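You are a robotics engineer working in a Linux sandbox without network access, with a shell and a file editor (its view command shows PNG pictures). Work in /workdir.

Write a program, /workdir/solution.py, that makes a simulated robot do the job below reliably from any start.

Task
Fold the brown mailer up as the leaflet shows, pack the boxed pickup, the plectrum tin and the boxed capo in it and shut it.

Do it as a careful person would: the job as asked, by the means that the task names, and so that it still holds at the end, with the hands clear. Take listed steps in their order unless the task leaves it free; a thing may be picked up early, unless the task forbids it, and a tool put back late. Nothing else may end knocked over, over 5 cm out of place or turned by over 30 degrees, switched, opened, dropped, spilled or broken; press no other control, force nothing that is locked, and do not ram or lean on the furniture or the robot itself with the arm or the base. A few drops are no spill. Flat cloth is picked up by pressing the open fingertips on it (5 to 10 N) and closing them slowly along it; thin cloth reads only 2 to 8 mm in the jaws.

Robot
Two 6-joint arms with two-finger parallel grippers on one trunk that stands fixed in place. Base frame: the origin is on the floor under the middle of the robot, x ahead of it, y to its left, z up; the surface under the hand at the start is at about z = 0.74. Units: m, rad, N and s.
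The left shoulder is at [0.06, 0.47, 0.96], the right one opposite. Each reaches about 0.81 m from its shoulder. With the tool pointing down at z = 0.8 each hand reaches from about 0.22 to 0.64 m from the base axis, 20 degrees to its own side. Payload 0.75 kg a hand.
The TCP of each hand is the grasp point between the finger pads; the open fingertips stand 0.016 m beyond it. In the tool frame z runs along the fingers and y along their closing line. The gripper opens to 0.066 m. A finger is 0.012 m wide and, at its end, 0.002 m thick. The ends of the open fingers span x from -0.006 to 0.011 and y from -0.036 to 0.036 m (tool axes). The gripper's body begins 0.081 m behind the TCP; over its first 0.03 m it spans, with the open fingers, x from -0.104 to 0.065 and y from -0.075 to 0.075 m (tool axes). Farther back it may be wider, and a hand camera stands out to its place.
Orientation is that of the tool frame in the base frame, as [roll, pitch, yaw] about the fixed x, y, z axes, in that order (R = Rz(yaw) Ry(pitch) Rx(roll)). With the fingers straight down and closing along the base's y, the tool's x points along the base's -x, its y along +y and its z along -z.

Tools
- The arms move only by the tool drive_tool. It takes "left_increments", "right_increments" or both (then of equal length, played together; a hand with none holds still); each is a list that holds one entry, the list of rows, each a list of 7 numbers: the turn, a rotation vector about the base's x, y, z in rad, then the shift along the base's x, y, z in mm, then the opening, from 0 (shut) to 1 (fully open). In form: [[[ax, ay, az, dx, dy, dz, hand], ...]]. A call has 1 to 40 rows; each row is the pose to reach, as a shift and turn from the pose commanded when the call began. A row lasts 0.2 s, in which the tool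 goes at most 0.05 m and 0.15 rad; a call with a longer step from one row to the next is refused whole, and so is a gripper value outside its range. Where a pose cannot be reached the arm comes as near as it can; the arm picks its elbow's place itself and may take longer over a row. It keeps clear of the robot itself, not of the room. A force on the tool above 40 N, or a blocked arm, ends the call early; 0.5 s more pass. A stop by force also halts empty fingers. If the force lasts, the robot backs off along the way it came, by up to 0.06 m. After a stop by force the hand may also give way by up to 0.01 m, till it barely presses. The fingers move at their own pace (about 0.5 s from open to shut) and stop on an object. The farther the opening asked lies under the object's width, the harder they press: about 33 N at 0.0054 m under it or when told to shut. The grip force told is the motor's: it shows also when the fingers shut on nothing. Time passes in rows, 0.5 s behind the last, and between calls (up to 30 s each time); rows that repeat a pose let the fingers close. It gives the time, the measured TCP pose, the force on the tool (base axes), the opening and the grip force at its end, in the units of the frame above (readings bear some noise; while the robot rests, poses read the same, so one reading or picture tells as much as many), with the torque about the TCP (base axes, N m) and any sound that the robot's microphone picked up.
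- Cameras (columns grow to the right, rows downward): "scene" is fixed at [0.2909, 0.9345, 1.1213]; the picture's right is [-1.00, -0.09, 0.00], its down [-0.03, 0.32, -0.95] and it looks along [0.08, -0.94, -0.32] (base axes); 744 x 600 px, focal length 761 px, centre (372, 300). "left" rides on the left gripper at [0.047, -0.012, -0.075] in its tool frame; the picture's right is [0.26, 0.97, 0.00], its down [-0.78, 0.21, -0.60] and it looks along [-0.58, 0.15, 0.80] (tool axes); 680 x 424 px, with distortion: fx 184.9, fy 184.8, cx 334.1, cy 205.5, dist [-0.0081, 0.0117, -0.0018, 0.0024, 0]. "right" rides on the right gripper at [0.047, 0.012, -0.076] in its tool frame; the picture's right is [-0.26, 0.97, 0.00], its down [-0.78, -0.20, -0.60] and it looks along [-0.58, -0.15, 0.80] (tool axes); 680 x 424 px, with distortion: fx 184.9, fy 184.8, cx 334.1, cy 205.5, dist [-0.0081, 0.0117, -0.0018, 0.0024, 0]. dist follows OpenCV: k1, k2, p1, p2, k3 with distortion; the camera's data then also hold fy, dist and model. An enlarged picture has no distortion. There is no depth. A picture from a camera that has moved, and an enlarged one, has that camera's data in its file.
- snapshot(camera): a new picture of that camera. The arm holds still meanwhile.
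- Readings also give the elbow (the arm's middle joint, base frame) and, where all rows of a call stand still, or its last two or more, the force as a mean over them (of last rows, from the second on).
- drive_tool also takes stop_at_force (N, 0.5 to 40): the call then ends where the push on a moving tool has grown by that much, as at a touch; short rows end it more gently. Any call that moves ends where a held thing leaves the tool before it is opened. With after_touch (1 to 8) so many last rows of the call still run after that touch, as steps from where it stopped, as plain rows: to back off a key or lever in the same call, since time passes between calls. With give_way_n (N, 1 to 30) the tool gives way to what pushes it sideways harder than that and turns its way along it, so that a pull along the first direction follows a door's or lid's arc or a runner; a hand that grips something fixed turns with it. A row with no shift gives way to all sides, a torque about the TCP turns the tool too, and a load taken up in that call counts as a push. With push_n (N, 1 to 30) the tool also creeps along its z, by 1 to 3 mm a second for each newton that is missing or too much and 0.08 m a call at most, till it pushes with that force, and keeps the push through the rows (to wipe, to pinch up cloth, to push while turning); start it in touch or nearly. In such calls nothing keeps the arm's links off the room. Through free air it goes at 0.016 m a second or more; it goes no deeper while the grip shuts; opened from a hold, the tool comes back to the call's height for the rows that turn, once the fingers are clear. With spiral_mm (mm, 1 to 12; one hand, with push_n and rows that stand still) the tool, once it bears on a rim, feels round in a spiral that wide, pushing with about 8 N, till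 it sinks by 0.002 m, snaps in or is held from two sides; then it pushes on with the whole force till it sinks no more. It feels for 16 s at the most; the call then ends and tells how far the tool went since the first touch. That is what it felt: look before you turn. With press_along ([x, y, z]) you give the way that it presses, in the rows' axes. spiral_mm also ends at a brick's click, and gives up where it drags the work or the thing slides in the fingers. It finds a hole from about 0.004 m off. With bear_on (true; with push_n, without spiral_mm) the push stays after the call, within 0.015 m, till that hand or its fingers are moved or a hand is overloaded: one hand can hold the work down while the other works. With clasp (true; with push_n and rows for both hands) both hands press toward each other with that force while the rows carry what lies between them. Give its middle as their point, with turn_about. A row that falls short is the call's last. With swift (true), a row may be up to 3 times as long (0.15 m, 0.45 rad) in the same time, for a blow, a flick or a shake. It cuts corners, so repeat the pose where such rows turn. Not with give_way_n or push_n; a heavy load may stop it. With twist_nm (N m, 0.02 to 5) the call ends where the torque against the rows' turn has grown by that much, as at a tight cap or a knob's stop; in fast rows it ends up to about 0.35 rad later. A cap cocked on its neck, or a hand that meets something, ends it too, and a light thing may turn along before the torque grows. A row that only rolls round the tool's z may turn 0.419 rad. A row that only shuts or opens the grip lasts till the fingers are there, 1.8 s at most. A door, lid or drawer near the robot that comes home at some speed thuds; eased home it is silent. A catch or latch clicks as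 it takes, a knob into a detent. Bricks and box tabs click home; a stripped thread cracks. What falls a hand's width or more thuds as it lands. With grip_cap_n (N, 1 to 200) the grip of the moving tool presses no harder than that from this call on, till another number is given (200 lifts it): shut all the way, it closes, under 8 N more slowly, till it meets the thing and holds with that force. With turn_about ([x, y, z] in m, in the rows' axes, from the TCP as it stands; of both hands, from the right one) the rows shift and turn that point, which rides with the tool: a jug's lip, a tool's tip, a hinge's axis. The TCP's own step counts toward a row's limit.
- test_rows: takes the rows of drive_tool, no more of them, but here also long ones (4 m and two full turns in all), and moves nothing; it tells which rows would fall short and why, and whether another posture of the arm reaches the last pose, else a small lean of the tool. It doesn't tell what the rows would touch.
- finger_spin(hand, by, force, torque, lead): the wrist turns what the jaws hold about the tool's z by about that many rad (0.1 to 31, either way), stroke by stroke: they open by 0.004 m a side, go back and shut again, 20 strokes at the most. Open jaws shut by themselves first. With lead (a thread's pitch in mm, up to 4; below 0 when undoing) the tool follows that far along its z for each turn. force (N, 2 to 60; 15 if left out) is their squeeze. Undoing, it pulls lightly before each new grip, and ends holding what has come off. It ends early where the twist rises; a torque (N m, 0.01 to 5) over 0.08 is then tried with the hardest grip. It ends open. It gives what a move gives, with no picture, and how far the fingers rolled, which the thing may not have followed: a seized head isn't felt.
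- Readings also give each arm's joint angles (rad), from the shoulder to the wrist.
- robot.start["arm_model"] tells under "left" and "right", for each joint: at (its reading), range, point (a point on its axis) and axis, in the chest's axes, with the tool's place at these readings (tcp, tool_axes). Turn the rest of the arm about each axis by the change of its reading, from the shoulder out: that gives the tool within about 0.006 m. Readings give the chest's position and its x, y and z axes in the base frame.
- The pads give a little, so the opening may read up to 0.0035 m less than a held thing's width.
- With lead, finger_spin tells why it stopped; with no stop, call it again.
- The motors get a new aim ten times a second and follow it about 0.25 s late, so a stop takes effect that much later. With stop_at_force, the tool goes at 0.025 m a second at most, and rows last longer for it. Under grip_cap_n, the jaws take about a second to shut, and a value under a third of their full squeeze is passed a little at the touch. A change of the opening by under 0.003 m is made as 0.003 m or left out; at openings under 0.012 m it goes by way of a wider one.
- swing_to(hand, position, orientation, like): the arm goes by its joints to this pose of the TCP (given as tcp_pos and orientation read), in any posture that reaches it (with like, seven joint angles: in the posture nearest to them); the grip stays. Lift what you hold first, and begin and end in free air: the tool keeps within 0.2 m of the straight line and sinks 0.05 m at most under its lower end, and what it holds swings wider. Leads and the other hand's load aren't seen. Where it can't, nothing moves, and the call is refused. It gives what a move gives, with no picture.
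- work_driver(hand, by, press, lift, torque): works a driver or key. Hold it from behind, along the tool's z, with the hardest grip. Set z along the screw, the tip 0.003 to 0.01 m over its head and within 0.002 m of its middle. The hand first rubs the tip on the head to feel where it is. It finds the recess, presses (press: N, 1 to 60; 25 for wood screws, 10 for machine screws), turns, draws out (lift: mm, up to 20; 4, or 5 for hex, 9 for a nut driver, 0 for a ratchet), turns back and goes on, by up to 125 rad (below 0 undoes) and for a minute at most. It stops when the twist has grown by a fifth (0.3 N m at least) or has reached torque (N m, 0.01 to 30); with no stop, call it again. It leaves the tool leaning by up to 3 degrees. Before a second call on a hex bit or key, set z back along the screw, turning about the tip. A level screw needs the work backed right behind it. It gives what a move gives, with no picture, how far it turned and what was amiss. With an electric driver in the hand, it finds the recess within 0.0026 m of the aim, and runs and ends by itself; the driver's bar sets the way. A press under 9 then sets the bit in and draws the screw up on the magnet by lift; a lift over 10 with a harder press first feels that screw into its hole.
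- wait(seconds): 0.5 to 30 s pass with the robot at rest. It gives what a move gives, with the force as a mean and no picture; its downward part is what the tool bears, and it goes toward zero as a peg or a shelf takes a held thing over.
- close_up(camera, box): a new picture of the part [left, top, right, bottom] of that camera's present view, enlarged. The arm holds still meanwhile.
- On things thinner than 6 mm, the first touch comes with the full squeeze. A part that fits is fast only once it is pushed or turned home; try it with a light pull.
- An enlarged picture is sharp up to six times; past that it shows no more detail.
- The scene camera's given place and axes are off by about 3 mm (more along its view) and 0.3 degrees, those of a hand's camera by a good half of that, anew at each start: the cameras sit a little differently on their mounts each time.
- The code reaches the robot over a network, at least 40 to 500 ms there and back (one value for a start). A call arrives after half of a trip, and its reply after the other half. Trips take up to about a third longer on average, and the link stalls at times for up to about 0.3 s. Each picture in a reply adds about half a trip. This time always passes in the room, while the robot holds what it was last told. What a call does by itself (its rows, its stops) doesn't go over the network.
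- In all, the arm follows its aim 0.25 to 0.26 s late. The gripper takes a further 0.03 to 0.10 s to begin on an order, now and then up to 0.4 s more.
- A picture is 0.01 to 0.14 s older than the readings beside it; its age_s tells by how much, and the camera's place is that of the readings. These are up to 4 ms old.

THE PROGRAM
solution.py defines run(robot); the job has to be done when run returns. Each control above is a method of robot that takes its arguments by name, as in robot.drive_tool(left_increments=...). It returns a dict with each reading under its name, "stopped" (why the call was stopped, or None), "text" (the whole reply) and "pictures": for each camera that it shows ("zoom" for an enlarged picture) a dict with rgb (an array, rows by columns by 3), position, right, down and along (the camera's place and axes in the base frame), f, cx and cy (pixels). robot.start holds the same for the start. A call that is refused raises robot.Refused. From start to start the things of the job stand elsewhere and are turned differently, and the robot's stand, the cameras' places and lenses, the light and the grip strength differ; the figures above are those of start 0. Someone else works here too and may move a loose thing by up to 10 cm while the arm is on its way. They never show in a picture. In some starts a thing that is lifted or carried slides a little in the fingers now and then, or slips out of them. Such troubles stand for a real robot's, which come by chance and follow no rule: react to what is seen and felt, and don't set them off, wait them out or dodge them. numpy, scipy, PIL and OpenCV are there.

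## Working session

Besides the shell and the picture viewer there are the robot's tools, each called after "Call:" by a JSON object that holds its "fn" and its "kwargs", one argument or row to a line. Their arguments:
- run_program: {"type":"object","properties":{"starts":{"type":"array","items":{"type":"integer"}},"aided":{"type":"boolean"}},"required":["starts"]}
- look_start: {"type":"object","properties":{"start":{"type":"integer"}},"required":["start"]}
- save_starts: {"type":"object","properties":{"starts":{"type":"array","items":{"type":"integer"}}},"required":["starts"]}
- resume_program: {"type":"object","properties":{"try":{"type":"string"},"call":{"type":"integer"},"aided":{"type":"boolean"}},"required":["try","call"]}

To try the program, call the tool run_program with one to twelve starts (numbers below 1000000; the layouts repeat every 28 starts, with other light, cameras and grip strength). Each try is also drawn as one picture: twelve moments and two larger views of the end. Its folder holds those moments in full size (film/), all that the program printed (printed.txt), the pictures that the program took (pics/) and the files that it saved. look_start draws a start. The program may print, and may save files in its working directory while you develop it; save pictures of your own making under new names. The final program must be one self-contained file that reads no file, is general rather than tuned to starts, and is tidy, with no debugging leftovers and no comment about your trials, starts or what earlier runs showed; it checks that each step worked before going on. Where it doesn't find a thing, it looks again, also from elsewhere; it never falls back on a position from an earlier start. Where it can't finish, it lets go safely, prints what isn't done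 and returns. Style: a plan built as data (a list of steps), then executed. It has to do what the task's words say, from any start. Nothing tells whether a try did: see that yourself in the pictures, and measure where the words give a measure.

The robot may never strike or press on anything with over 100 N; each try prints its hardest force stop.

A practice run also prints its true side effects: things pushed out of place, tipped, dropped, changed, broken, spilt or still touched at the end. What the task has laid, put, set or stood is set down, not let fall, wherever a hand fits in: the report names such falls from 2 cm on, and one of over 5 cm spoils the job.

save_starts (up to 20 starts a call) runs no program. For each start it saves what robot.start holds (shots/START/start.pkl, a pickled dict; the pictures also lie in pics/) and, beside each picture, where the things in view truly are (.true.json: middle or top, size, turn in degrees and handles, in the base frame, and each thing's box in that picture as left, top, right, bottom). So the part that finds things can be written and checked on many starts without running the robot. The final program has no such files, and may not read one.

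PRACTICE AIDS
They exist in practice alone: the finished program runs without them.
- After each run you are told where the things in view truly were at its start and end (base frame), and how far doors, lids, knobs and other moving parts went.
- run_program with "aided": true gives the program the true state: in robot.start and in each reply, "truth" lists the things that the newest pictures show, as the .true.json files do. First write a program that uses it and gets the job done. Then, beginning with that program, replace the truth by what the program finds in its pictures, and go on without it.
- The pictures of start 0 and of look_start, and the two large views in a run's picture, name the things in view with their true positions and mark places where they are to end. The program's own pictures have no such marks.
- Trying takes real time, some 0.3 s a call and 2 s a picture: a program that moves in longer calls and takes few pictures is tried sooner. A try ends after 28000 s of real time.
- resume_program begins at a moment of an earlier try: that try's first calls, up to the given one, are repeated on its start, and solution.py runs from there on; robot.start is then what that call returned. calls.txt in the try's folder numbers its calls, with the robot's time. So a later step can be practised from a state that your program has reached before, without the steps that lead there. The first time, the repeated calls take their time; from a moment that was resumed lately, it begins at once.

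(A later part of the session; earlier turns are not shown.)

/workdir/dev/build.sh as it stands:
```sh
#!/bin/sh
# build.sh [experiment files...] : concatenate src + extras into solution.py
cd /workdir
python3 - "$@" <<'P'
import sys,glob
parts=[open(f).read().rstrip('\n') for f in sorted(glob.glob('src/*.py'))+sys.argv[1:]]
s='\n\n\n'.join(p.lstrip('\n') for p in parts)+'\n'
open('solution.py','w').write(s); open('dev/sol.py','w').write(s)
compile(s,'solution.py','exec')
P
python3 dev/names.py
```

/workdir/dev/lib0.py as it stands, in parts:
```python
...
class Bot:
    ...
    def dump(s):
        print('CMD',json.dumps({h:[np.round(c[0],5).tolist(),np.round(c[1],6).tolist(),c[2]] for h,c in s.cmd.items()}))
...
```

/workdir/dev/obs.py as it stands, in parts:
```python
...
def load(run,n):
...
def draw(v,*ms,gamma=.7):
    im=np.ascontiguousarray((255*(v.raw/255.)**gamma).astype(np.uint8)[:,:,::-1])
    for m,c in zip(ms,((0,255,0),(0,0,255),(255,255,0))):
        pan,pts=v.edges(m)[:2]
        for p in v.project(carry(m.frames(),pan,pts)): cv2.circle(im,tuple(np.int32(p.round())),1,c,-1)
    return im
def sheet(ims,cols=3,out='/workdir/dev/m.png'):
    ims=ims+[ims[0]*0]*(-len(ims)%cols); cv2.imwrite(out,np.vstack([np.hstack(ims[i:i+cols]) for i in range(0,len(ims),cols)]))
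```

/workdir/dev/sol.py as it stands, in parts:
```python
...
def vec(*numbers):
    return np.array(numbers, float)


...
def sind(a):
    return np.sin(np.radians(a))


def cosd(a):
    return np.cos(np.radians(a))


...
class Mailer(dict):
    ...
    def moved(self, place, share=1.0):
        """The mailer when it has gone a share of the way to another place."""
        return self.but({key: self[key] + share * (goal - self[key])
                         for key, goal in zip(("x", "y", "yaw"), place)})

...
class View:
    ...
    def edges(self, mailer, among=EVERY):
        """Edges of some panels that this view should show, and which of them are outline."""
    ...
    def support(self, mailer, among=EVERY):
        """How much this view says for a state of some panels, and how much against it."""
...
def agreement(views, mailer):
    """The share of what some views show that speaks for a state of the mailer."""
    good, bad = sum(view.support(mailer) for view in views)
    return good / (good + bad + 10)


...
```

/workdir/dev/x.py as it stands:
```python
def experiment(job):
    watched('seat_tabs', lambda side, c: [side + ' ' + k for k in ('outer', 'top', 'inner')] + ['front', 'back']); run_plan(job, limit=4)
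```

Call:
{"fn": "run_program", "kwargs": {
  "starts": [92,94,95,97,99,66],
  "aided": true
}}

```text
start 92: the program ran to its end; ended at 3151 s after 846 calls; force stops 0; side effects: wj goods capo was dropped, not set down; boxed capo was let fall 9 cm into its place; picture: runs/087_start92/film.png
truly, at the start (base frame, m): brown mailer middle [0.341, 0.294, 0.741], turned -80.0 degrees; boxed pickup middle [0.458, -0.06, 0.758], turned -18.0 degrees; brown mailer inside top [0.345, 0.295, 0.743], turned -80.0 degrees; plectrum tin middle [0.429, -0.137, 0.756], turned -27.0 degrees; boxed capo middle [0.402, -0.21, 0.756], turned -16.0 degrees; brown mailer back wall middle [0.436, 0.312, 0.741], turned to -0.0 degrees (shut 90.0, open 0.0); brown mailer right back ear middle [0.457, 0.191, 0.741], turned to 0.0 degrees (shut 90.0, open 0.0); brown mailer left back ear middle [0.413, 0.432, 0.741], turned to 0.0 degrees (shut 90.0, open 0.0); brown mailer lid middle [0.53, 0.329, 0.741], turned to -0.0 degrees (shut 90.0, open 0.0); brown mailer right outer wall middle [0.365, 0.162, 0.741], turned to 0.0 degrees (shut 90.0, open 0.0); brown mailer left outer wall middle [0.316, 0.426, 0.741], turned to 0.0 degrees (shut 90.0, open 0.0); brown mailer right inner wall middle [0.379, 0.086, 0.741], turned to 0.0 degrees (shut 90.0, open 0.0); brown mailer front wall middle [0.245, 0.277, 0.741], turned to 0.0 degrees (shut 90.0, open 0.0); brown mailer right lid wing middle [0.551, 0.217, 0.741], turned to 0.0 degrees (shut 90.0, open 0.0); brown mailer left lid wing middle [0.51, 0.441, 0.741], turned to 0.0 degrees (shut 90.0, open 0.0); brown mailer right wall top middle [0.372, 0.124, 0.741], turned to 0.0 degrees (shut 90.0, open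 0.0)
truly, at the end (base frame, m): 
truly, parts that move: brown mailer back wall turns from 90 (shut) to 0 (open) degrees: -0 at the start, -0 to 160.7 on the way, 90.7 at the end; brown mailer right back ear turns from 90 (shut) to 0 (open) degrees: 0 at the start, -73.3 to 141.8 on the way, 89.6 at the end; brown mailer left back ear turns from 90 (shut) to 0 (open) degrees: 0 at the start, -73.3 to 140.9 on the way, 89.6 at the end; brown mailer lid turns from 90 (shut) to 0 (open) degrees: -0 at the start, -10.4 to 91.5 on the way, 91.4 at the end; brown mailer right outer wall turns from 90 (shut) to 0 (open) degrees: 0 at the start, 0 to 90.3 on the way, 89.7 at the end; brown mailer left outer wall turns from 90 (shut) to 0 (open) degrees: 0 at the start, 0 to 90.3 on the way, 89.6 at the end; brown mailer right inner wall turns from 90 (shut) to 0 (open) degrees: 0 at the start, 0 to 107.7 on the way, 97.3 at the end; brown mailer front wall turns from 90 (shut) to 0 (open) degrees: 0 at the start, 0 to 89.7 on the way, 89.4 at the end
pack the pickup: the mailer is no longer where it was
pack the pickup: test drop raised
pack the pickup: the mailer is no longer where it was
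pack the tin: test drop wall
pack the capo: test drop above
* DONE {'lay the blank square': 2, 'pack the pickup': 4, 'pack the tin': 3, 'pack the capo': 2, 'bend the tuck flap': 2, 'shut the lid': 2} x=358 y=102 yaw=2 back=91 RBE=90 LBE=90 lid=91 RO=90 LO=90 RI=97 front=89 RW=98 LW=97 RT=82 RFE=90 LFE=90 LT=92 tuck=88 LI=87

start 94: the program ran to its end; ended at 1676 s after 496 calls; force stops 0; side effects: wj order board was pushed out of place; wj goods pickup was dropped, not set down; boxed pickup was let fall 9 cm into its place; picture: runs/087_start94/film.png
truly, at the start (base frame, m): brown mailer middle [0.348, 0.236, 0.741], turned -86.0 degrees; boxed pickup middle [0.349, -0.113, 0.758], turned 63.0 degrees; brown mailer inside top [0.352, 0.236, 0.743], turned -86.0 degrees; plectrum tin middle [0.42, -0.154, 0.756], turned 54.0 degrees; boxed capo middle [0.487, -0.193, 0.756], turned 65.0 degrees; brown mailer right outer wall middle [0.356, 0.102, 0.741], turned to 0.0 degrees (shut 90.0, open 0.0); brown mailer back wall middle [0.445, 0.242, 0.741], turned to -0.0 degrees (shut 90.0, open 0.0); brown mailer right back ear middle [0.451, 0.119, 0.741], turned to 0.0 degrees (shut 90.0, open 0.0); brown mailer right wall top middle [0.359, 0.063, 0.741], turned to 0.0 degrees (shut 90.0, open 0.0); brown mailer front wall middle [0.251, 0.23, 0.741], turned to 0.0 degrees (shut 90.0, open 0.0); brown mailer right front ear middle [0.26, 0.107, 0.741], turned to -0.0 degrees (shut 90.0, open 0.0); brown mailer right inner wall middle [0.361, 0.025, 0.741], turned to 0.0 degrees (shut 90.0, open 0.0); order board middle [0.416, -0.152, 0.744], turned 60.0 degrees; brown mailer lid middle [0.54, 0.248, 0.741], turned to -0.0 degrees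 (shut 90.0, open 0.0); brown mailer left outer wall middle [0.34, 0.369, 0.741], turned to 0.0 degrees (shut 90.0, open 0.0); brown mailer right lid wing middle [0.547, 0.134, 0.741], turned to 0.0 degrees (shut 90.0, open 0.0)
truly, at the end (base frame, m): 
truly, parts that move: brown mailer right outer wall turns from 90 (shut) to 0 (open) degrees: 0 at the start, 0 to 90.3 on the way, 89.7 at the end; brown mailer back wall turns from 90 (shut) to 0 (open) degrees: -0 at the start, -0 to 161.1 on the way, 89.2 at the end; brown mailer right back ear turns from 90 (shut) to 0 (open) degrees: 0 at the start, -74.6 to 137.4 on the way, 89.6 at the end; brown mailer right wall top turns from 90 (shut) to 0 (open) degrees: 0 at the start, -0.6 to 81.8 on the way, 81.8 at the end; brown mailer front wall turns from 90 (shut) to 0 (open) degrees: 0 at the start, 0 to 89.2 on the way, 89.2 at the end; brown mailer right front ear turns from 90 (shut) to 0 (open) degrees: -0 at the start, -0 to 146.4 on the way, 89.6 at the end; brown mailer right inner wall turns from 90 (shut) to 0 (open) degrees: 0 at the start, -0.5 to 100.3 on the way, 97.5 at the end; brown mailer lid turns from 90 (shut) to 0 (open) degrees: -0 at the start, -0.5 to 15 on the way, 1.4 at the end
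pack the pickup: test drop outer
pack the pickup: 'NoneType' object is not subscriptable
pack the pickup: 'NoneType' object is not subscriptable
pack the pickup: 'NoneType' object is not subscriptable
pack the pickup: 'NoneType' object is not subscriptable
* gave up: pack the pickup {'lay the blank square': 2, 'pack the pickup': 5} x=345 y=7 RO=90 back=89 RBE=90 RT=82 front=89 RFE=90 RI=98 LO=90 LFE=90 LT=80 LBE=90 LI=100

start 95: the program ran to its end; ended at 1866 s after 530 calls; force stops 0; side effects: wj order board was pushed out of place; wj goods pickup was dropped, not set down; boxed pickup was let fall 9 cm into its place; picture: runs/087_start95/film.png
truly, at the start (base frame, m): brown mailer middle [0.338, 0.235, 0.741], turned -77.0 degrees; boxed pickup middle [0.418, -0.142, 0.758], turned 57.0 degrees; brown mailer inside top [0.342, 0.236, 0.743], turned -77.0 degrees; plectrum tin middle [0.484, -0.191, 0.756], turned 48.0 degrees; boxed capo middle [0.547, -0.237, 0.756], turned 59.0 degrees; brown mailer back wall middle [0.433, 0.257, 0.741], turned to -0.0 degrees (shut 90.0, open 0.0); brown mailer right back ear middle [0.459, 0.138, 0.741], turned to 0.0 degrees (shut 90.0, open 0.0); brown mailer right outer wall middle [0.368, 0.105, 0.741], turned to 0.0 degrees (shut 90.0, open 0.0); brown mailer right wall top middle [0.377, 0.067, 0.741], turned to 0.0 degrees (shut 90.0, open 0.0); brown mailer front wall middle [0.244, 0.213, 0.741], turned to 0.0 degrees (shut 90.0, open 0.0); brown mailer lid middle [0.526, 0.279, 0.741], turned to -0.0 degrees (shut 90.0, open 0.0); brown mailer right front ear middle [0.273, 0.094, 0.741], turned to -0.0 degrees (shut 90.0, open 0.0); brown mailer right lid wing middle [0.552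, 0.168, 0.741], turned to 0.0 degrees (shut 90.0, open 0.0); brown mailer left back ear middle [0.404, 0.376, 0.741], turned to 0.0 degrees (shut 90.0, open 0.0); brown mailer right inner wall middle [0.386, 0.03, 0.741], turned to 0.0 degrees (shut 90.0, open 0.0); brown mailer left outer wall middle [0.308, 0.366, 0.741], turned to 0.0 degrees (shut 90.0, open 0.0)
truly, at the end (base frame, m): brown mailer middle [0.345, 0.008, 0.741], turned -90.0 degrees; boxed pickup middle [0.337, -0.028, 0.753], turned 178.0 degrees; brown mailer inside top [0.349, 0.008, 0.743], turned -90.0 degrees; plectrum tin middle [0.463, -0.31, 0.756], turned 21.0 degrees; boxed capo middle [0.498, -0.38, 0.756], turned 32.0 degrees
truly, parts that move: brown mailer back wall turns from 90 (shut) to 0 (open) degrees: -0 at the start, -0 to 160.5 on the way, 89.2 at the end; brown mailer right back ear turns from 90 (shut) to 0 (open) degrees: 0 at the start, -72.5 to 137.4 on the way, 89.6 at the end; brown mailer right outer wall turns from 90 (shut) to 0 (open) degrees: 0 at the start, -0.1 to 90.3 on the way, 89.7 at the end; brown mailer right wall top turns from 90 (shut) to 0 (open) degrees: 0 at the start, -1.3 to 80.7 on the way, 80.7 at the end; brown mailer front wall turns from 90 (shut) to 0 (open) degrees: 0 at the start, 0 to 89.8 on the way, 89.2 at the end; brown mailer lid turns from 90 (shut) to 0 (open) degrees: -0 at the start, -0 to 15.7 on the way, 2.1 at the end; brown mailer right front ear turns from 90 (shut) to 0 (open) degrees: -0 at the start, -0 to 138.3 on the way, 89.6 at the end; brown mailer right lid wing turns from 90 (shut) to 0 (open) degrees: 0 at the start, -0.8 to 3.5 on the way, 1.3 at the end
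fold the front wall up and its left ear in: the mailer is no longer where it was
pack the pickup: test drop inner
pack the pickup: 'NoneType' object is not subscriptable
pack the pickup: 'NoneType' object is not subscriptable
pack the pickup: 'NoneType' object is not subscriptable
pack the pickup: 'NoneType' object is not subscriptable
* gave up: pack the pickup {'push the board aside': 2, 'lay the blank square': 3, 'fold the front wall up and its left ear in': 2, 'pack the pickup': 5} x=345 y=8 back=89 RBE=90 RO=90 RT=81 front=89 lid=2 RFE=90 LBE=90 RI=99 LO=90 LFE=90 LT=80 LI=100

start 97: the program ran to its end; ended at 1666 s after 493 calls; force stops 0; side effects: wj goods pickup was dropped, not set down; boxed pickup was let fall 7 cm into its place; picture: runs/087_start97/film.png
truly, at the start (base frame, m): brown mailer middle [0.284, 0.104, 0.741], turned -68.0 degrees; boxed pickup middle [0.389, -0.223, 0.758], turned -29.0 degrees; brown mailer inside top [0.288, 0.105, 0.743], turned -68.0 degrees; plectrum tin middle [0.346, -0.292, 0.756], turned -38.0 degrees; boxed capo middle [0.304, -0.359, 0.756], turned -27.0 degrees; brown mailer right outer wall middle [0.335, -0.02, 0.741], turned to 0.0 degrees (shut 90.0, open 0.0); brown mailer right back ear middle [0.419, 0.027, 0.741], turned to 0.0 degrees (shut 90.0, open 0.0); brown mailer right wall top middle [0.35, -0.056, 0.741], turned to 0.0 degrees (shut 90.0, open 0.0); brown mailer back wall middle [0.374, 0.141, 0.741], turned to -0.0 degrees (shut 90.0, open 0.0); brown mailer right inner wall middle [0.364, -0.091, 0.741], turned to 0.0 degrees (shut 90.0, open 0.0); order board middle [0.348, -0.289, 0.744], turned -32.0 degrees; brown mailer right front ear middle [0.242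, -0.046, 0.741], turned to -0.0 degrees (shut 90.0, open 0.0); brown mailer front wall middle [0.195, 0.067, 0.741], turned to 0.0 degrees (shut 90.0, open 0.0); brown mailer right lid wing middle [0.506, 0.072, 0.741], turned to 0.0 degrees (shut 90.0, open 0.0); brown mailer lid middle [0.463, 0.177, 0.741], turned to -0.0 degrees (shut 90.0, open 0.0); brown mailer left back ear middle [0.327, 0.254, 0.741], turned to 0.0 degrees (shut 90.0, open 0.0)
truly, at the end (base frame, m): brown mailer middle [0.343, 0.002, 0.741], turned -91.0 degrees; boxed pickup middle [0.331, -0.134, 0.75], turned 178.0 degrees; brown mailer inside top [0.347, 0.002, 0.743], turned -91.0 degrees; plectrum tin middle [0.332, -0.312, 0.756], turned -38.0 degrees; boxed capo middle [0.291, -0.378, 0.756], turned -27.0 degrees
truly, parts that move: brown mailer right outer wall turns from 90 (shut) to 0 (open) degrees: 0 at the start, -0.1 to 90.3 on the way, 89.7 at the end; brown mailer right back ear turns from 90 (shut) to 0 (open) degrees: 0 at the start, -72.2 to 136.1 on the way, 89.5 at the end; brown mailer right wall top turns from 90 (shut) to 0 (open) degrees: 0 at the start, -0.2 to 81.7 on the way, 81.7 at the end; brown mailer back wall turns from 90 (shut) to 0 (open) degrees: -0 at the start, -0 to 160.4 on the way, 89.3 at the end; brown mailer right inner wall turns from 90 (shut) to 0 (open) degrees: 0 at the start, -0.2 to 100.6 on the way, 97.7 at the end; brown mailer right front ear turns from 90 (shut) to 0 (open) degrees: -0 at the start, -0 to 146.8 on the way, 89.6 at the end; brown mailer front wall turns from 90 (shut) to 0 (open) degrees: 0 at the start, 0 to 89.9 on the way, 89.3 at the end; brown mailer right lid wing turns from 90 (shut) to 0 (open) degrees: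 0 at the start, -0.9 to 4.1 on the way, 1.4 at the end
pack the pickup: test drop wall
pack the pickup: 'NoneType' object is not subscriptable
pack the pickup: 'NoneType' object is not subscriptable
pack the pickup: 'NoneType' object is not subscriptable
pack the pickup: 'NoneType' object is not subscriptable
* gave up: pack the pickup {'lay the blank square': 2, 'pack the pickup': 5} x=343 y=2 RO=90 RBE=90 RT=82 back=89 RI=98 RFE=90 front=89 lid=2 LBE=90 LO=90 LT=80 LI=100 LFE=90

start 99: the program ran to its end; ended at 1825 s after 505 calls; force stops 0; side effects: wj order board was pushed out of place; picture: runs/087_start99/film.png
truly, at the start (base frame, m): brown mailer middle [0.299, 0.243, 0.741], turned -116.0 degrees; boxed pickup middle [0.443, -0.25, 0.758], turned -153.0 degrees; brown mailer inside top [0.302, 0.241, 0.743], turned -116.0 degrees; plectrum tin middle [0.409, -0.175, 0.756], turned -162.0 degrees; boxed capo middle [0.377, -0.104, 0.756], turned -151.0 degrees; brown mailer back wall middle [0.386, 0.2, 0.741], turned to -0.0 degrees (shut 90.0, open 0.0); brown mailer lid middle [0.472, 0.158, 0.741], turned to -0.0 degrees (shut 90.0, open 0.0); brown mailer right back ear middle [0.331, 0.091, 0.741], turned to 0.0 degrees (shut 90.0, open 0.0); brown mailer right lid wing middle [0.422, 0.056, 0.741], turned to 0.0 degrees (shut 90.0, open 0.0); brown mailer left back ear middle [0.439, 0.311, 0.741], turned to 0.0 degrees (shut 90.0, open 0.0); brown mailer right outer wall middle [0.24, 0.123, 0.741], turned to 0.0 degrees (shut 90.0, open 0.0); brown mailer left lid wing middle [0.522, 0.26, 0.741], turned to 0.0 degrees (shut 90.0, open 0.0); brown mailer right wall top middle [0.223, 0.088, 0.741], turned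 to 0.0 degrees (shut 90.0, open 0.0); brown mailer left outer wall middle [0.358, 0.363, 0.741], turned to 0.0 degrees (shut 90.0, open 0.0); brown mailer tuck flap middle [0.554, 0.118, 0.741], turned to -0.0 degrees (shut 90.0, open 0.0); brown mailer front wall middle [0.212, 0.286, 0.741], turned to 0.0 degrees (shut 90.0, open 0.0)
truly, at the end (base frame, m): brown mailer middle [0.344, 0.009, 0.741], turned -90.0 degrees; boxed pickup middle [0.422, -0.375, 0.757], turned -25.0 degrees; plectrum tin middle [0.465, -0.297, 0.756], turned -162.0 degrees; boxed capo middle [0.434, -0.226, 0.756], turned -151.0 degrees
truly, parts that move: brown mailer back wall turns from 90 (shut) to 0 (open) degrees: -0 at the start, -0 to 159.2 on the way, 89 at the end; brown mailer lid turns from 90 (shut) to 0 (open) degrees: -0 at the start, -0 to 15.2 on the way, 1.8 at the end; brown mailer right back ear turns from 90 (shut) to 0 (open) degrees: 0 at the start, -68.6 to 130.9 on the way, 89.6 at the end; brown mailer right lid wing turns from 90 (shut) to 0 (open) degrees: 0 at the start, -0.6 to 2.1 on the way, 1.4 at the end; brown mailer left back ear turns from 90 (shut) to 0 (open) degrees: 0 at the start, -68.6 to 136.3 on the way, 89.6 at the end; brown mailer right outer wall turns from 90 (shut) to 0 (open) degrees: 0 at the start, 0 to 90.4 on the way, 89.7 at the end; brown mailer left lid wing turns from 90 (shut) to 0 (open) degrees: 0 at the start, 0 to 0.1 on the way, 0 at the end; brown mailer right wall top turns from 90 (shut) to 0 (open) degrees: 0 at the start, -0.3 to 80.2 on the way, 79.2 at the end
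pack the pickup: test drop carry
pack the pickup: 'NoneType' object is not subscriptable
pack the pickup: 'NoneType' object is not subscriptable
pack the pickup: 'NoneType' object is not subscriptable
pack the pickup: 'NoneType' object is not subscriptable
* gave up: pack the pickup {'lay the blank square': 4, 'pack the pickup': 5} x=344 y=9 back=89 lid=2 RBE=90 LBE=90 RO=90 RT=79 LO=90 front=89 RFE=90 RI=100 LT=80 LFE=90 LI=100

start 66: the program ran to its end; ended at 1607 s after 466 calls; force stops 0; side effects: wj order board was pushed out of place; wj goods pickup was dropped, not set down; boxed pickup was let fall 9 cm into its place; picture: runs/087_start66/film.png
truly, at the start (base frame, m): brown mailer middle [0.348, 0.236, 0.741], turned -86.0 degrees; boxed pickup middle [0.349, -0.113, 0.758], turned 63.0 degrees; brown mailer inside top [0.352, 0.236, 0.743], turned -86.0 degrees; plectrum tin middle [0.42, -0.154, 0.756], turned 54.0 degrees; boxed capo middle [0.487, -0.193, 0.756], turned 65.0 degrees; brown mailer right outer wall middle [0.356, 0.102, 0.741], turned to 0.0 degrees (shut 90.0, open 0.0); brown mailer back wall middle [0.445, 0.242, 0.741], turned to -0.0 degrees (shut 90.0, open 0.0); brown mailer right back ear middle [0.451, 0.119, 0.741], turned to 0.0 degrees (shut 90.0, open 0.0); brown mailer right wall top middle [0.359, 0.063, 0.741], turned to 0.0 degrees (shut 90.0, open 0.0); brown mailer front wall middle [0.251, 0.23, 0.741], turned to 0.0 degrees (shut 90.0, open 0.0); brown mailer right front ear middle [0.26, 0.107, 0.741], turned to -0.0 degrees (shut 90.0, open 0.0); brown mailer right inner wall middle [0.361, 0.025, 0.741], turned to 0.0 degrees (shut 90.0, open 0.0); brown mailer lid middle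 [0.54, 0.248, 0.741], turned to -0.0 degrees (shut 90.0, open 0.0); brown mailer right lid wing middle [0.547, 0.134, 0.741], turned to 0.0 degrees (shut 90.0, open 0.0); order board middle [0.416, -0.152, 0.744], turned 60.0 degrees; brown mailer left outer wall middle [0.34, 0.369, 0.741], turned to 0.0 degrees (shut 90.0, open 0.0)
truly, at the end (base frame, m): brown mailer middle [0.347, 0.01, 0.741], turned -89.0 degrees; boxed pickup middle [0.346, -0.049, 0.753], turned -179.0 degrees; brown mailer inside top [0.351, 0.01, 0.743], turned -89.0 degrees; plectrum tin middle [0.342, -0.285, 0.756], turned 54.0 degrees; boxed capo middle [0.41, -0.325, 0.756], turned 65.0 degrees
truly, parts that move: brown mailer right outer wall turns from 90 (shut) to 0 (open) degrees: 0 at the start, -0.1 to 90.3 on the way, 89.7 at the end; brown mailer back wall turns from 90 (shut) to 0 (open) degrees: -0 at the start, -0 to 159.7 on the way, 89.3 at the end; brown mailer right back ear turns from 90 (shut) to 0 (open) degrees: 0 at the start, -70.1 to 141.3 on the way, 89.5 at the end; brown mailer right wall top turns from 90 (shut) to 0 (open) degrees: 0 at the start, -0.8 to 82.1 on the way, 81.9 at the end; brown mailer front wall turns from 90 (shut) to 0 (open) degrees: 0 at the start, 0 to 89.5 on the way, 89.3 at the end; brown mailer right front ear turns from 90 (shut) to 0 (open) degrees: -0 at the start, -0 to 143.4 on the way, 89.5 at the end; brown mailer right inner wall turns from 90 (shut) to 0 (open) degrees: 0 at the start, -0.7 to 101.8 on the way, 97.5 at the end; brown mailer lid turns from 90 (shut) to 0 (open) degrees: -0 at the start, -0 to 14.8 on the way, 1.3 at the end
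pack the pickup: test drop above
pack the pickup: 'NoneType' object is not subscriptable
pack the pickup: 'NoneType' object is not subscriptable
pack the pickup: 'NoneType' object is not subscriptable
pack the pickup: 'NoneType' object is not subscriptable
* gave up: pack the pickup {'lay the blank square': 2, 'pack the pickup': 5} x=347 y=10 RO=90 back=89 RBE=90 RT=82 front=89 RFE=90 RI=98 LO=90 LFE=90 LT=80 LBE=90 LI=99
```

```bash
cd /workdir; grep -v -E '^    [0-9]+ (left|right)|^     \. |^        T' runs/087_start92/log.txt | sed -n '/before pack the pickup x1/,$p' | cut -c1-200; echo; grep -B6 -A4 TROUBLE runs/087_start95/log.txt | head -14 | cut -c1-200; cat dev/obs.py
```

```text
== CP 390 before pack the pickup x1 t=1439
  goods 395 v2 board [ 380 -299] 160 e13 pickup [ 407 -223] 163 e11 tin [ 378 -303] 155 e13 capo [ 352 -376] 165 e14
    settle 398 pickup 0.85 [-0.7 -0.1] -0.5
    settle 398 pickup 0.85 [ 0.4 -0.5] 1.6
    inhand 403 pickup 0.88 [0.2 0.7 1.3] [ 0.  -1.6  0.2] gap 41.4 true [-11.4  -3.   -0.1]
  TROUBLE 403 Failed('the mailer is no longer where it was') 
  look 417 v3 a0.74 front=90 back=90 lid=-0 tuck=2 LFE=90 LBE=90 LW=-1 LO=90 LT=90 LI=90 RFE=90 RBE=90 RW=-0 RO=90 RT=90 RI=90 x=345 y=10 yaw=0 moved [-2  2  0]
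== CP 417 before pack the pickup x2 t=1533
  goods 422 v2 board [ 380 -298] 160 e13 tin [ 378 -303] 155 e12 capo [ 351 -377] 165 e12
  retrieve 427 pickup v2 [  62. -232.   18.] -17 w42 tilt 0 e[11.  4.  0.] true tilt 0
    settle 429 pickup 0.85 [0.9 0.1] -0.9
    settle 429 pickup 0.85 [-0.3 -0.2] 1.4
    inhand 434 pickup 0.85 [ 0.8 -0.8  0.3] [-0.   2.2  0.2] gap 41.4 true [11.8  2.8 -1.2]
  DROP raised [ -19. -150.   96.] -> [ -31. -156.   10.] yaw 179 tilt 0 True
  TROUBLE 438 Failed('test drop raised') 
  look 450 v3 a0.73 front=90 back=90 lid=1 tuck=1 LFE=90 LBE=90 LW=-1 LO=90 LT=90 LI=90 RFE=90 RBE=90 RW=1 RO=90 RT=90 RI=90 x=348 y=10 yaw=0 moved [3 1 0]
== CP 450 before pack the pickup x3 t=1641
  goods 455 v2 board [ 379 -299] 160 e12 tin [ 378 -302] 154 e13 capo [ 351 -376] 165 e13
  goods 475 v2 pickup [ 325 -142] -1 e11
  retrieve 475 pickup v2 [ -24. -152.   10.] -1 w42 tilt 0 e[10.  5.  0.] true tilt 0
    settle 477 pickup 0.79 [ 0.6 -0.8] -0.5
    settle 477 pickup 0.79 [-1.  -0.4] 2.2
    inhand 481 pickup 0.91 [1.5 1.6 0. ] [ 0.   0.5 -0.4] gap 41.4 true [-9.3 -2.2  2.1]
  TROUBLE 481 Failed('the mailer is no longer where it was') 
  look 493 v3 a0.69 front=90 back=90 lid=1 tuck=2 LFE=90 LBE=90 LW=-1 LO=90 LT=90 LI=90 RFE=90 RBE=90 RW=0 RO=90 RT=90 RI=90 x=350 y=16 yaw=-1 moved [ 2  6 -1]
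== CP 493 before pack the pickup x4 t=1787
  goods 498 v2 board [ 378 -300] 160 e12 tin [ 376 -303] 155 e12 capo [ 351 -377] 165 e12
  retrieve 503 pickup v2 [ -22. -159.   10.] -1 w42 tilt 0 e[10.  5.  0.] true tilt 0
    settle 505 pickup 0.80 [-0.1 -1.9] -1.4
    settle 505 pickup 0.80 [-1.4  0.6] 1.1
    inhand 509 pickup 0.93 [1.6 2.1 1.1] [ 0.  -1.7 -0. ] gap 41.4 true [-9.5 -1.2  1.7]
  look 518 v3 a0.63 x=351 y=19 yaw=-1 moved [1 2 0]
  retrieve 523 pickup v2 [  3. -50.  13.] 0 w42 tilt 0 e[10.  4.  0.] true tilt 0
== CP 523 before pack the tin x1 t=1908
  goods 528 v2 board [ 378 -300] 160 e12 tin [ 377 -303] 154 e12 capo [ 350 -377] 165 e12
    settle 531 tin 0.84 [-0.5  0.9] -0.4
    settle 531 tin 0.85 [ 0.7 -1.1] -0.1
    inhand 535 tin 0.90 [-0.  -1.5  1.5] [ 0.   0.7 -0.4] gap 41.3 true [10.6  2.4  4. ]
  DROP wall [-15. -98.  96.] -> [ -14. -154.    8.] yaw -14 tilt 180 True
  TROUBLE 539 Failed('test drop wall') 
  look 551 v3 a0.64 front=90 back=90 lid=1 tuck=0 LFE=90 LBE=90 LW=-0 LO=90 LT=90 LI=90 RFE=90 RBE=90 RW=0 RO=90 RT=90 RI=90 x=349 y=18 yaw=-1 moved [-2  0  0]
== CP 551 before pack the tin x2 t=2000
  goods 556 v2 board [ 379 -300] 160 e13 capo [ 352 -378] 165 e13
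  retrieve 571 tin v6 [  -9. -147.   -4.] 81 w42 tilt 25 e[  2.   6. -12.] true tilt 180
  look 584 v3 a0.66 x=344 y=38 yaw=-1 moved [-1 -2 -1]
  look 599 v3 a0.71 x=345 y=-28 yaw=0 moved [ 0 -3  0]
== CP 601 before pack the tin x3 t=2174
  look 614 v3 a0.69 x=343 y=10 yaw=0 moved [-2  0  0]
  goods 621 v2 board [ 379 -304] 160 e13 capo [ 352 -380] 165 e14
  retrieve 626 tin v2 [   2. -158.    8.] 2 w42 tilt 0 e[9. 5. 0.] true tilt 180
    settle 629 tin 0.85 [ 1.8 -1.8] -0.3
    settle 629 tin 0.86 [-1.2 -0.1] 0.4
    inhand 633 tin 0.56 [ 1.7  1.6 -7.2] [ 0.   1.5 -0.5] gap 41.3 true [-10.9  -0.3   2.6]
  look 642 v3 a0.68 x=344 y=12 yaw=0 moved [1 2 0]
  retrieve 647 tin v2 [-1. 47. 11.] -1 w42 tilt 0 e[ 9.  4. -0.] true tilt 180
== CP 647 before pack the capo x1 t=2332
  goods 652 v2 board [ 378 -305] 160 e12 capo [ 351 -382] 165 e13
    settle 655 capo 0.86 [0.1 0.8] 0.5
    settle 655 capo 0.86 [-0.4  0.3] -0.4
    inhand 659 capo 0.65 [-2.4 -1.4  2.1] [ 0.   4.1 -0.4] gap 29.1 true [8.4 2.1 3.7]
  DROP above [-6.  0. 94.] -> [-11.  -3.  11.] yaw 0 tilt 0 True
  TROUBLE 663 Failed('test drop above') 
  look 675 v3 a0.62 front=90 back=90 lid=1 tuck=-0 LFE=90 LBE=90 LW=-1 LO=90 LT=90 LI=90 RFE=90 RBE=90 RW=-1 RO=90 RT=90 RI=90 x=345 y=12 yaw=0 moved [0 0 0]
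== CP 675 before pack the capo x2 t=2419
  goods 680 v2 board [ 379 -305] 160 e13
  retrieve 685 capo v2 [-2.  0. 11.] 2 w30 tilt 0 e[10.  3.  0.] true tilt 0
== CP 685 before bend the tuck flap x1 t=2458
  look 697 v3 a0.65 x=368 y=100 yaw=0 moved [-2  0  0]
  look 714 v3 a0.70 lid=-4 tuck=47 x=369 y=109 yaw=-0 moved [1 9 0]
== CP 714 before bend the tuck flap x2 t=2576
  look 726 v3 a0.72 x=373 y=102 yaw=0 moved [3 2 0]
  look 743 v3 a0.74 lid=-3 tuck=60 x=373 y=99 yaw=1 moved [-1 -3  0]
== CP 743 before bend the wings x1 t=2701
  look 775 v3 a0.68 lid=-1 LW=53 RW=56 x=373 y=98 yaw=2 moved [ 0 -1  1]
== CP 775 before turn the wings in x1 t=2895
  look 797 v5 a0.72 lid=31 tuck=60 LW=100 RW=95 x=377 y=93 yaw=2 moved [ 4 -6  0]
== CP 797 before shut the lid x1 t=2990
  look 815 v3 a0.84 lid=80 tuck=92 x=369 y=93 yaw=-1 moved [-8  0 -2] OFF lid 80/91
== CP 815 before shut the lid x2 t=3054
  look 834 v3 a0.87 lid=90 tuck=85 x=368 y=92 yaw=-2 moved [-1 -1 -1]
== CP 834 before put the board back x1 t=3120
  goods 843 v2 board [ 442 -127] 160 e13
== CP 846 end t=3150

== CP 213 before turn the right back ear in x1 t=726
    213 left 8 at [-25.  20.   5.] lean 30 az 111 close 21 q345 [-0.8  0.3  1.3]
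    217 right 3 at [ 105. -118.   22.] lean 56 az -85 close -175 q345 [-2.  -1.   1.3]
  look 239 v3 a0.80 back=86 LBE=75 RBE=79 x=411 y=89 yaw=-4 moved [-1 -1  0]
== CP 239 before fold the front wall up and its left ear in x1 t=833
    239 right 13 at [-45.   0.   5.] lean 30 az -90 close 0 q345 [0.4 0.7 2.4]
  TROUBLE 242 Failed('the mailer is no longer where it was') 
  look 258 v5 a0.79 front=0 back=86 lid=0 tuck=-1 LFE=4 LBE=75 LW=-2 LO=0 LT=2 LI=6 RFE=3 RBE=83 RW=1 RO=0 RT=0 RI=2 x=409 y=91 yaw=-4 moved [-2  2  0]
== CP 258 before fold the front wall up and its left ear in x2 t=903
    258 right 9 at [-45.   0.   5.] lean 30 az -89 close 1 q345 [0.4 0.7 2.4]
    262 left 8 at [-82. 128.   4.] lean 12 az 149 close -90 q345 [0.1 0.4 2.4]
--
  goods 445 v2 board [ 462 -304] 27 e4 pickup [ 427 -234] 29 e3 tin [ 464 -308] 21 e2 capo [ 499 -378] 31 e2
    445 right -6 at [  81. -239.   14.] lean 16 az 29 close 119 q345 [-0.   1.3  0.1]
import sys,glob,pickle; sys.path.insert(0,'/workdir/dev')
from sol import *
def show(run,a=0,b=9999):
    for f in sorted(glob.glob(f'/workdir/runs/{run}/obs_*.pkl')):
        n=int(f[-8:-4])
        if a<=n<=b:
            d=pickle.load(open(f,'rb')); print(n,d['kind'],''.join(v['name'][0] for v in d['views']),mstr({k:v for k,v in d['true'].items() if k in d['fresh']}))
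if __name__=='__main__': show(sys.argv[1],*map(int,sys.argv[2:]))
def load(run,n):
    d=pickle.load(open(f'/workdir/runs/{run}/obs_{n:04d}.pkl','rb'))
    st=pickle.load(open(sorted(glob.glob(f'/workdir/runs/{run}/cp_*.pkl'))[0],'rb'))['pics']
    arms={k:Arm(k,st) for k in SIDES}
    for k,a in arms.items(): View(st['pictures'][k],a); a.offset,a.camera_shift=d['calib'][k]
    V=[]
    for r in d['views']:
        a=arms[r['name']]; a.joints=r['joints']; a.gap=r['gap']; p=dict(r['picture']); p['rgb']=cv2.imdecode(p['rgb'],1)
        V.append(View(p,a,r['hidden'])); V[-1].raw=p['rgb']
    d['V']=V; d['arms']=arms; d['prior']=Mailer(d['prior']); t=d['true']
    d['T']=d['prior'].but({k:t[k] for k in CREASES if k in d['fresh']}).but({k:t[k]+(d['gauge'] or {}).get(k,0) for k in PLACE if k in d['fresh']})
    return d
def draw(v,*ms,gamma=.7):
    im=np.ascontiguousarray((255*(v.raw/255.)**gamma).astype(np.uint8)[:,:,::-1])
    for m,c in zip(ms,((0,255,0),(0,0,255),(255,255,0))):
        pan,pts=v.edges(m)[:2]
        for p in v.project(carry(m.frames(),pan,pts)): cv2.circle(im,tuple(np.int32(p.round())),1,c,-1)
    return im
def sheet(ims,cols=3,out='/workdir/dev/m.png'):
    ims=ims+[ims[0]*0]*(-len(ims)%cols); cv2.imwrite(out,np.vstack([np.hstack(ims[i:i+cols]) for i in range(0,len(ims),cols)]))
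```

```bash
cd /workdir; sh dev/build.sh dev/hook.py dev/x.py; cat dev/evc.py; cat > /tmp/v.py <<'E'
import sys; sys.path.insert(0,'/workdir/dev')
from obs import *
ims=[]
for run,n in (('087_start92',403),('087_start92',481),('087_start92',509),('087_start95',242)):
    d=load(run,n); v=d['V'][0]; print(d['kind'], agreement([v],d['prior']), v.edges(d['prior']).worth.sum(), v.support(d['prior']))
    ims.append(draw(v,d['prior']))
sheet(ims,2)
E
python3 /tmp/v.py
```

```text
from obs import *
from multiprocessing import Pool
cv2.setNumThreads(1)
def one(f):
    if pickle.load(open(f,'rb'))['kind']!='confirm': return
    r,n=f.split('/')[-2],int(f[-8:-4]); d=load(r,n)
    if any(d['holding'].values()): return
    v=d['V'][0]; m=d['prior']; T=d['T']; w=v.edges(m).worth.sum()
    return r[1:3]+'/'+r[-2:],n,v.arm.name[0],w,agreement([v],m),np.linalg.norm(np.subtract(m.place,T.place)[:2]),[agreement([v],m.moved(m.place+vec(*s,0))) for s in ((25,0),(0,25),(-40,-30))]
if __name__=='__main__':
    with Pool(2) as p: R=[x for x in p.map(one,sorted(glob.glob('/workdir/runs/08[236]_*/obs_*.pkl')),20) if x and x[3]>25]
    print(len(R),np.percentile([x[4] for x in R],(1,5,25,50)).round(2).tolist(),'moved',np.percentile([x[6] for x in R],(25,50,75,90)).round(2).tolist())
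    for x in R:
        if x[4]<.22: print(x[0],x[1],x[2],'worth %.0f a %.2f err %.0f'%x[3:6],end=' | ')
confirm 0.1238538334397151 39.0 [ 8.4 49.8]
confirm 0.09312783027495174 38.0 [ 6.6 54.5]
confirm 0.3033920588157883 40.5 [22.1 40.6]
confirm 0.10496887356355987 71.5 [ 9.6 72.3]
```

View /workdir/dev/m.png

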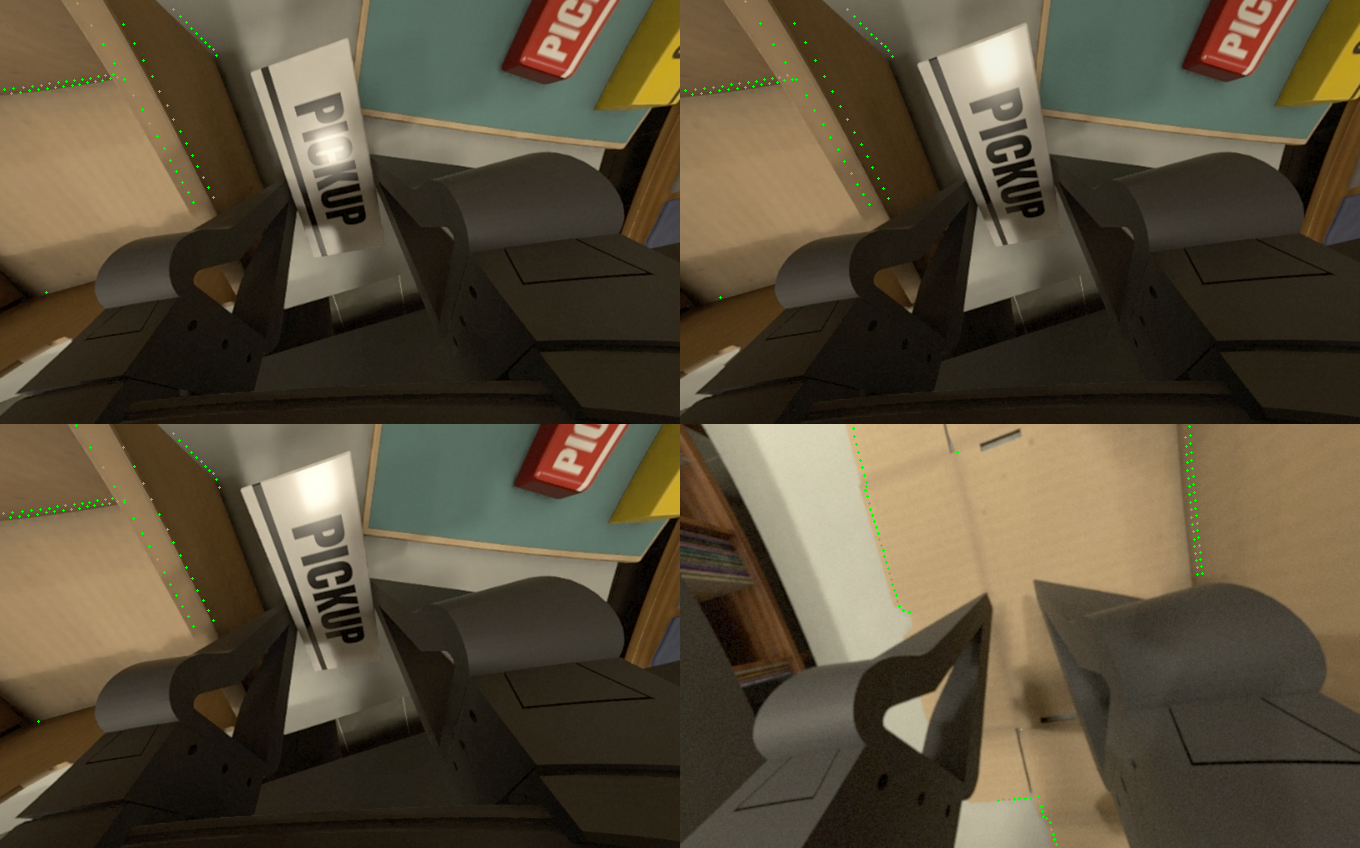

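```bash
cd /workdir; cat > dev/evc.py <<'E'
from obs import *
from multiprocessing import Pool
cv2.setNumThreads(1)
def stat(v,m):
    a=agreement([v],m)
    return a,max(agreement([v],m.moved(m.place+vec(x,y,0))) for x in (-3.5,0,3.5) for y in (-3.5,0,3.5))
def one(f):
    if pickle.load(open(f,'rb'))['kind']!='confirm': return
    r,n=f.split('/')[-2],int(f[-8:-4]); d=load(r,n)
    if any(d['holding'].values()): return
    v=d['V'][0]; m=d['prior']; T=d['T']; w=v.edges(m).worth.sum()
    R=np.random.default_rng(n); S=[]
    for dist in (15,30,60,90):
        a=R.uniform(0,360); k=m.moved(m.place+vec(dist*cosd(a),dist*sind(a),R.normal(0,3))); S.append((v.edges(k).worth.sum(),*stat(v,k)))
    return r[1:3]+'/'+r[-2:],n,v.arm.name[0],w,*stat(v,m),np.linalg.norm(np.subtract(m.place,T.place)[:2]),S
if __name__=='__main__':
    with Pool(2) as p: R=[x for x in p.map(one,sorted(glob.glob('/workdir/runs/08[2367]_*/obs_*.pkl')),20) if x]
    pickle.dump(R,open('/tmp/evc.pkl','wb'))
    print(len(R),'low worth',sum(x[3]<=25 for x in R)); S=np.array([x[7] for x in R]); R=[x for x in R if x[3]>25]; A=np.array([x[4:6] for x in R])
    for c,ts in ((0,(.13,)),(1,(.2,.25,.3,.35,.4))):
        for t in ts: print(c,t,'false',(A[:,c]<t).sum(),'caught',((S[:,:,0]>25)&(S[:,:,1+c]<t)).mean(0).round(2).tolist())
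    for x in R:
        if x[5]<.33 or x[6]>9: print(x[0],x[1],x[2],'w %.0f a %.2f b %.2f err %.0f'%x[3:7],end=' | ')
E
cd dev; time python3 evc.py
```

```text
519 low worth 55
0 0.13 false 5 caught [0.45, 0.71, 0.87, 0.89]
1 0.2 false 1 caught [0.43, 0.77, 0.88, 0.89]
1 0.25 false 4 caught [0.54, 0.82, 0.89, 0.9]
1 0.3 false 5 caught [0.65, 0.85, 0.89, 0.9]
1 0.35 false 12 caught [0.75, 0.88, 0.89, 0.9]
1 0.4 false 22 caught [0.79, 0.89, 0.9, 0.9]
82/71 653 r w 90 a 0.19 b 0.23 err 2 | 82/73 653 r w 94 a 0.24 b 0.27 err 1 | 86/85 404 r w 35 a 0.10 b 0.14 err 1 | 86/90 449 r w 91 a 0.12 b 0.32 err 5 | 87/92 403 r w 39 a 0.12 b 0.24 err 3 | 87/92 434 r w 36 a 0.33 b 0.33 err 1 | 87/92 481 r w 38 a 0.09 b 0.32 err 4 | 87/92 659 r w 88 a 0.22 b 0.31 err 4 | 87/94 417 r w 37 a 0.27 b 0.31 err 2 | 87/95 176 r w 98 a 0.19 b 0.32 err 2 | 87/97 415 r w 30 a 0.23 b 0.23 err 1 | 
real	1m58.563s
user	3m40.563s
sys	0m7.619s
```

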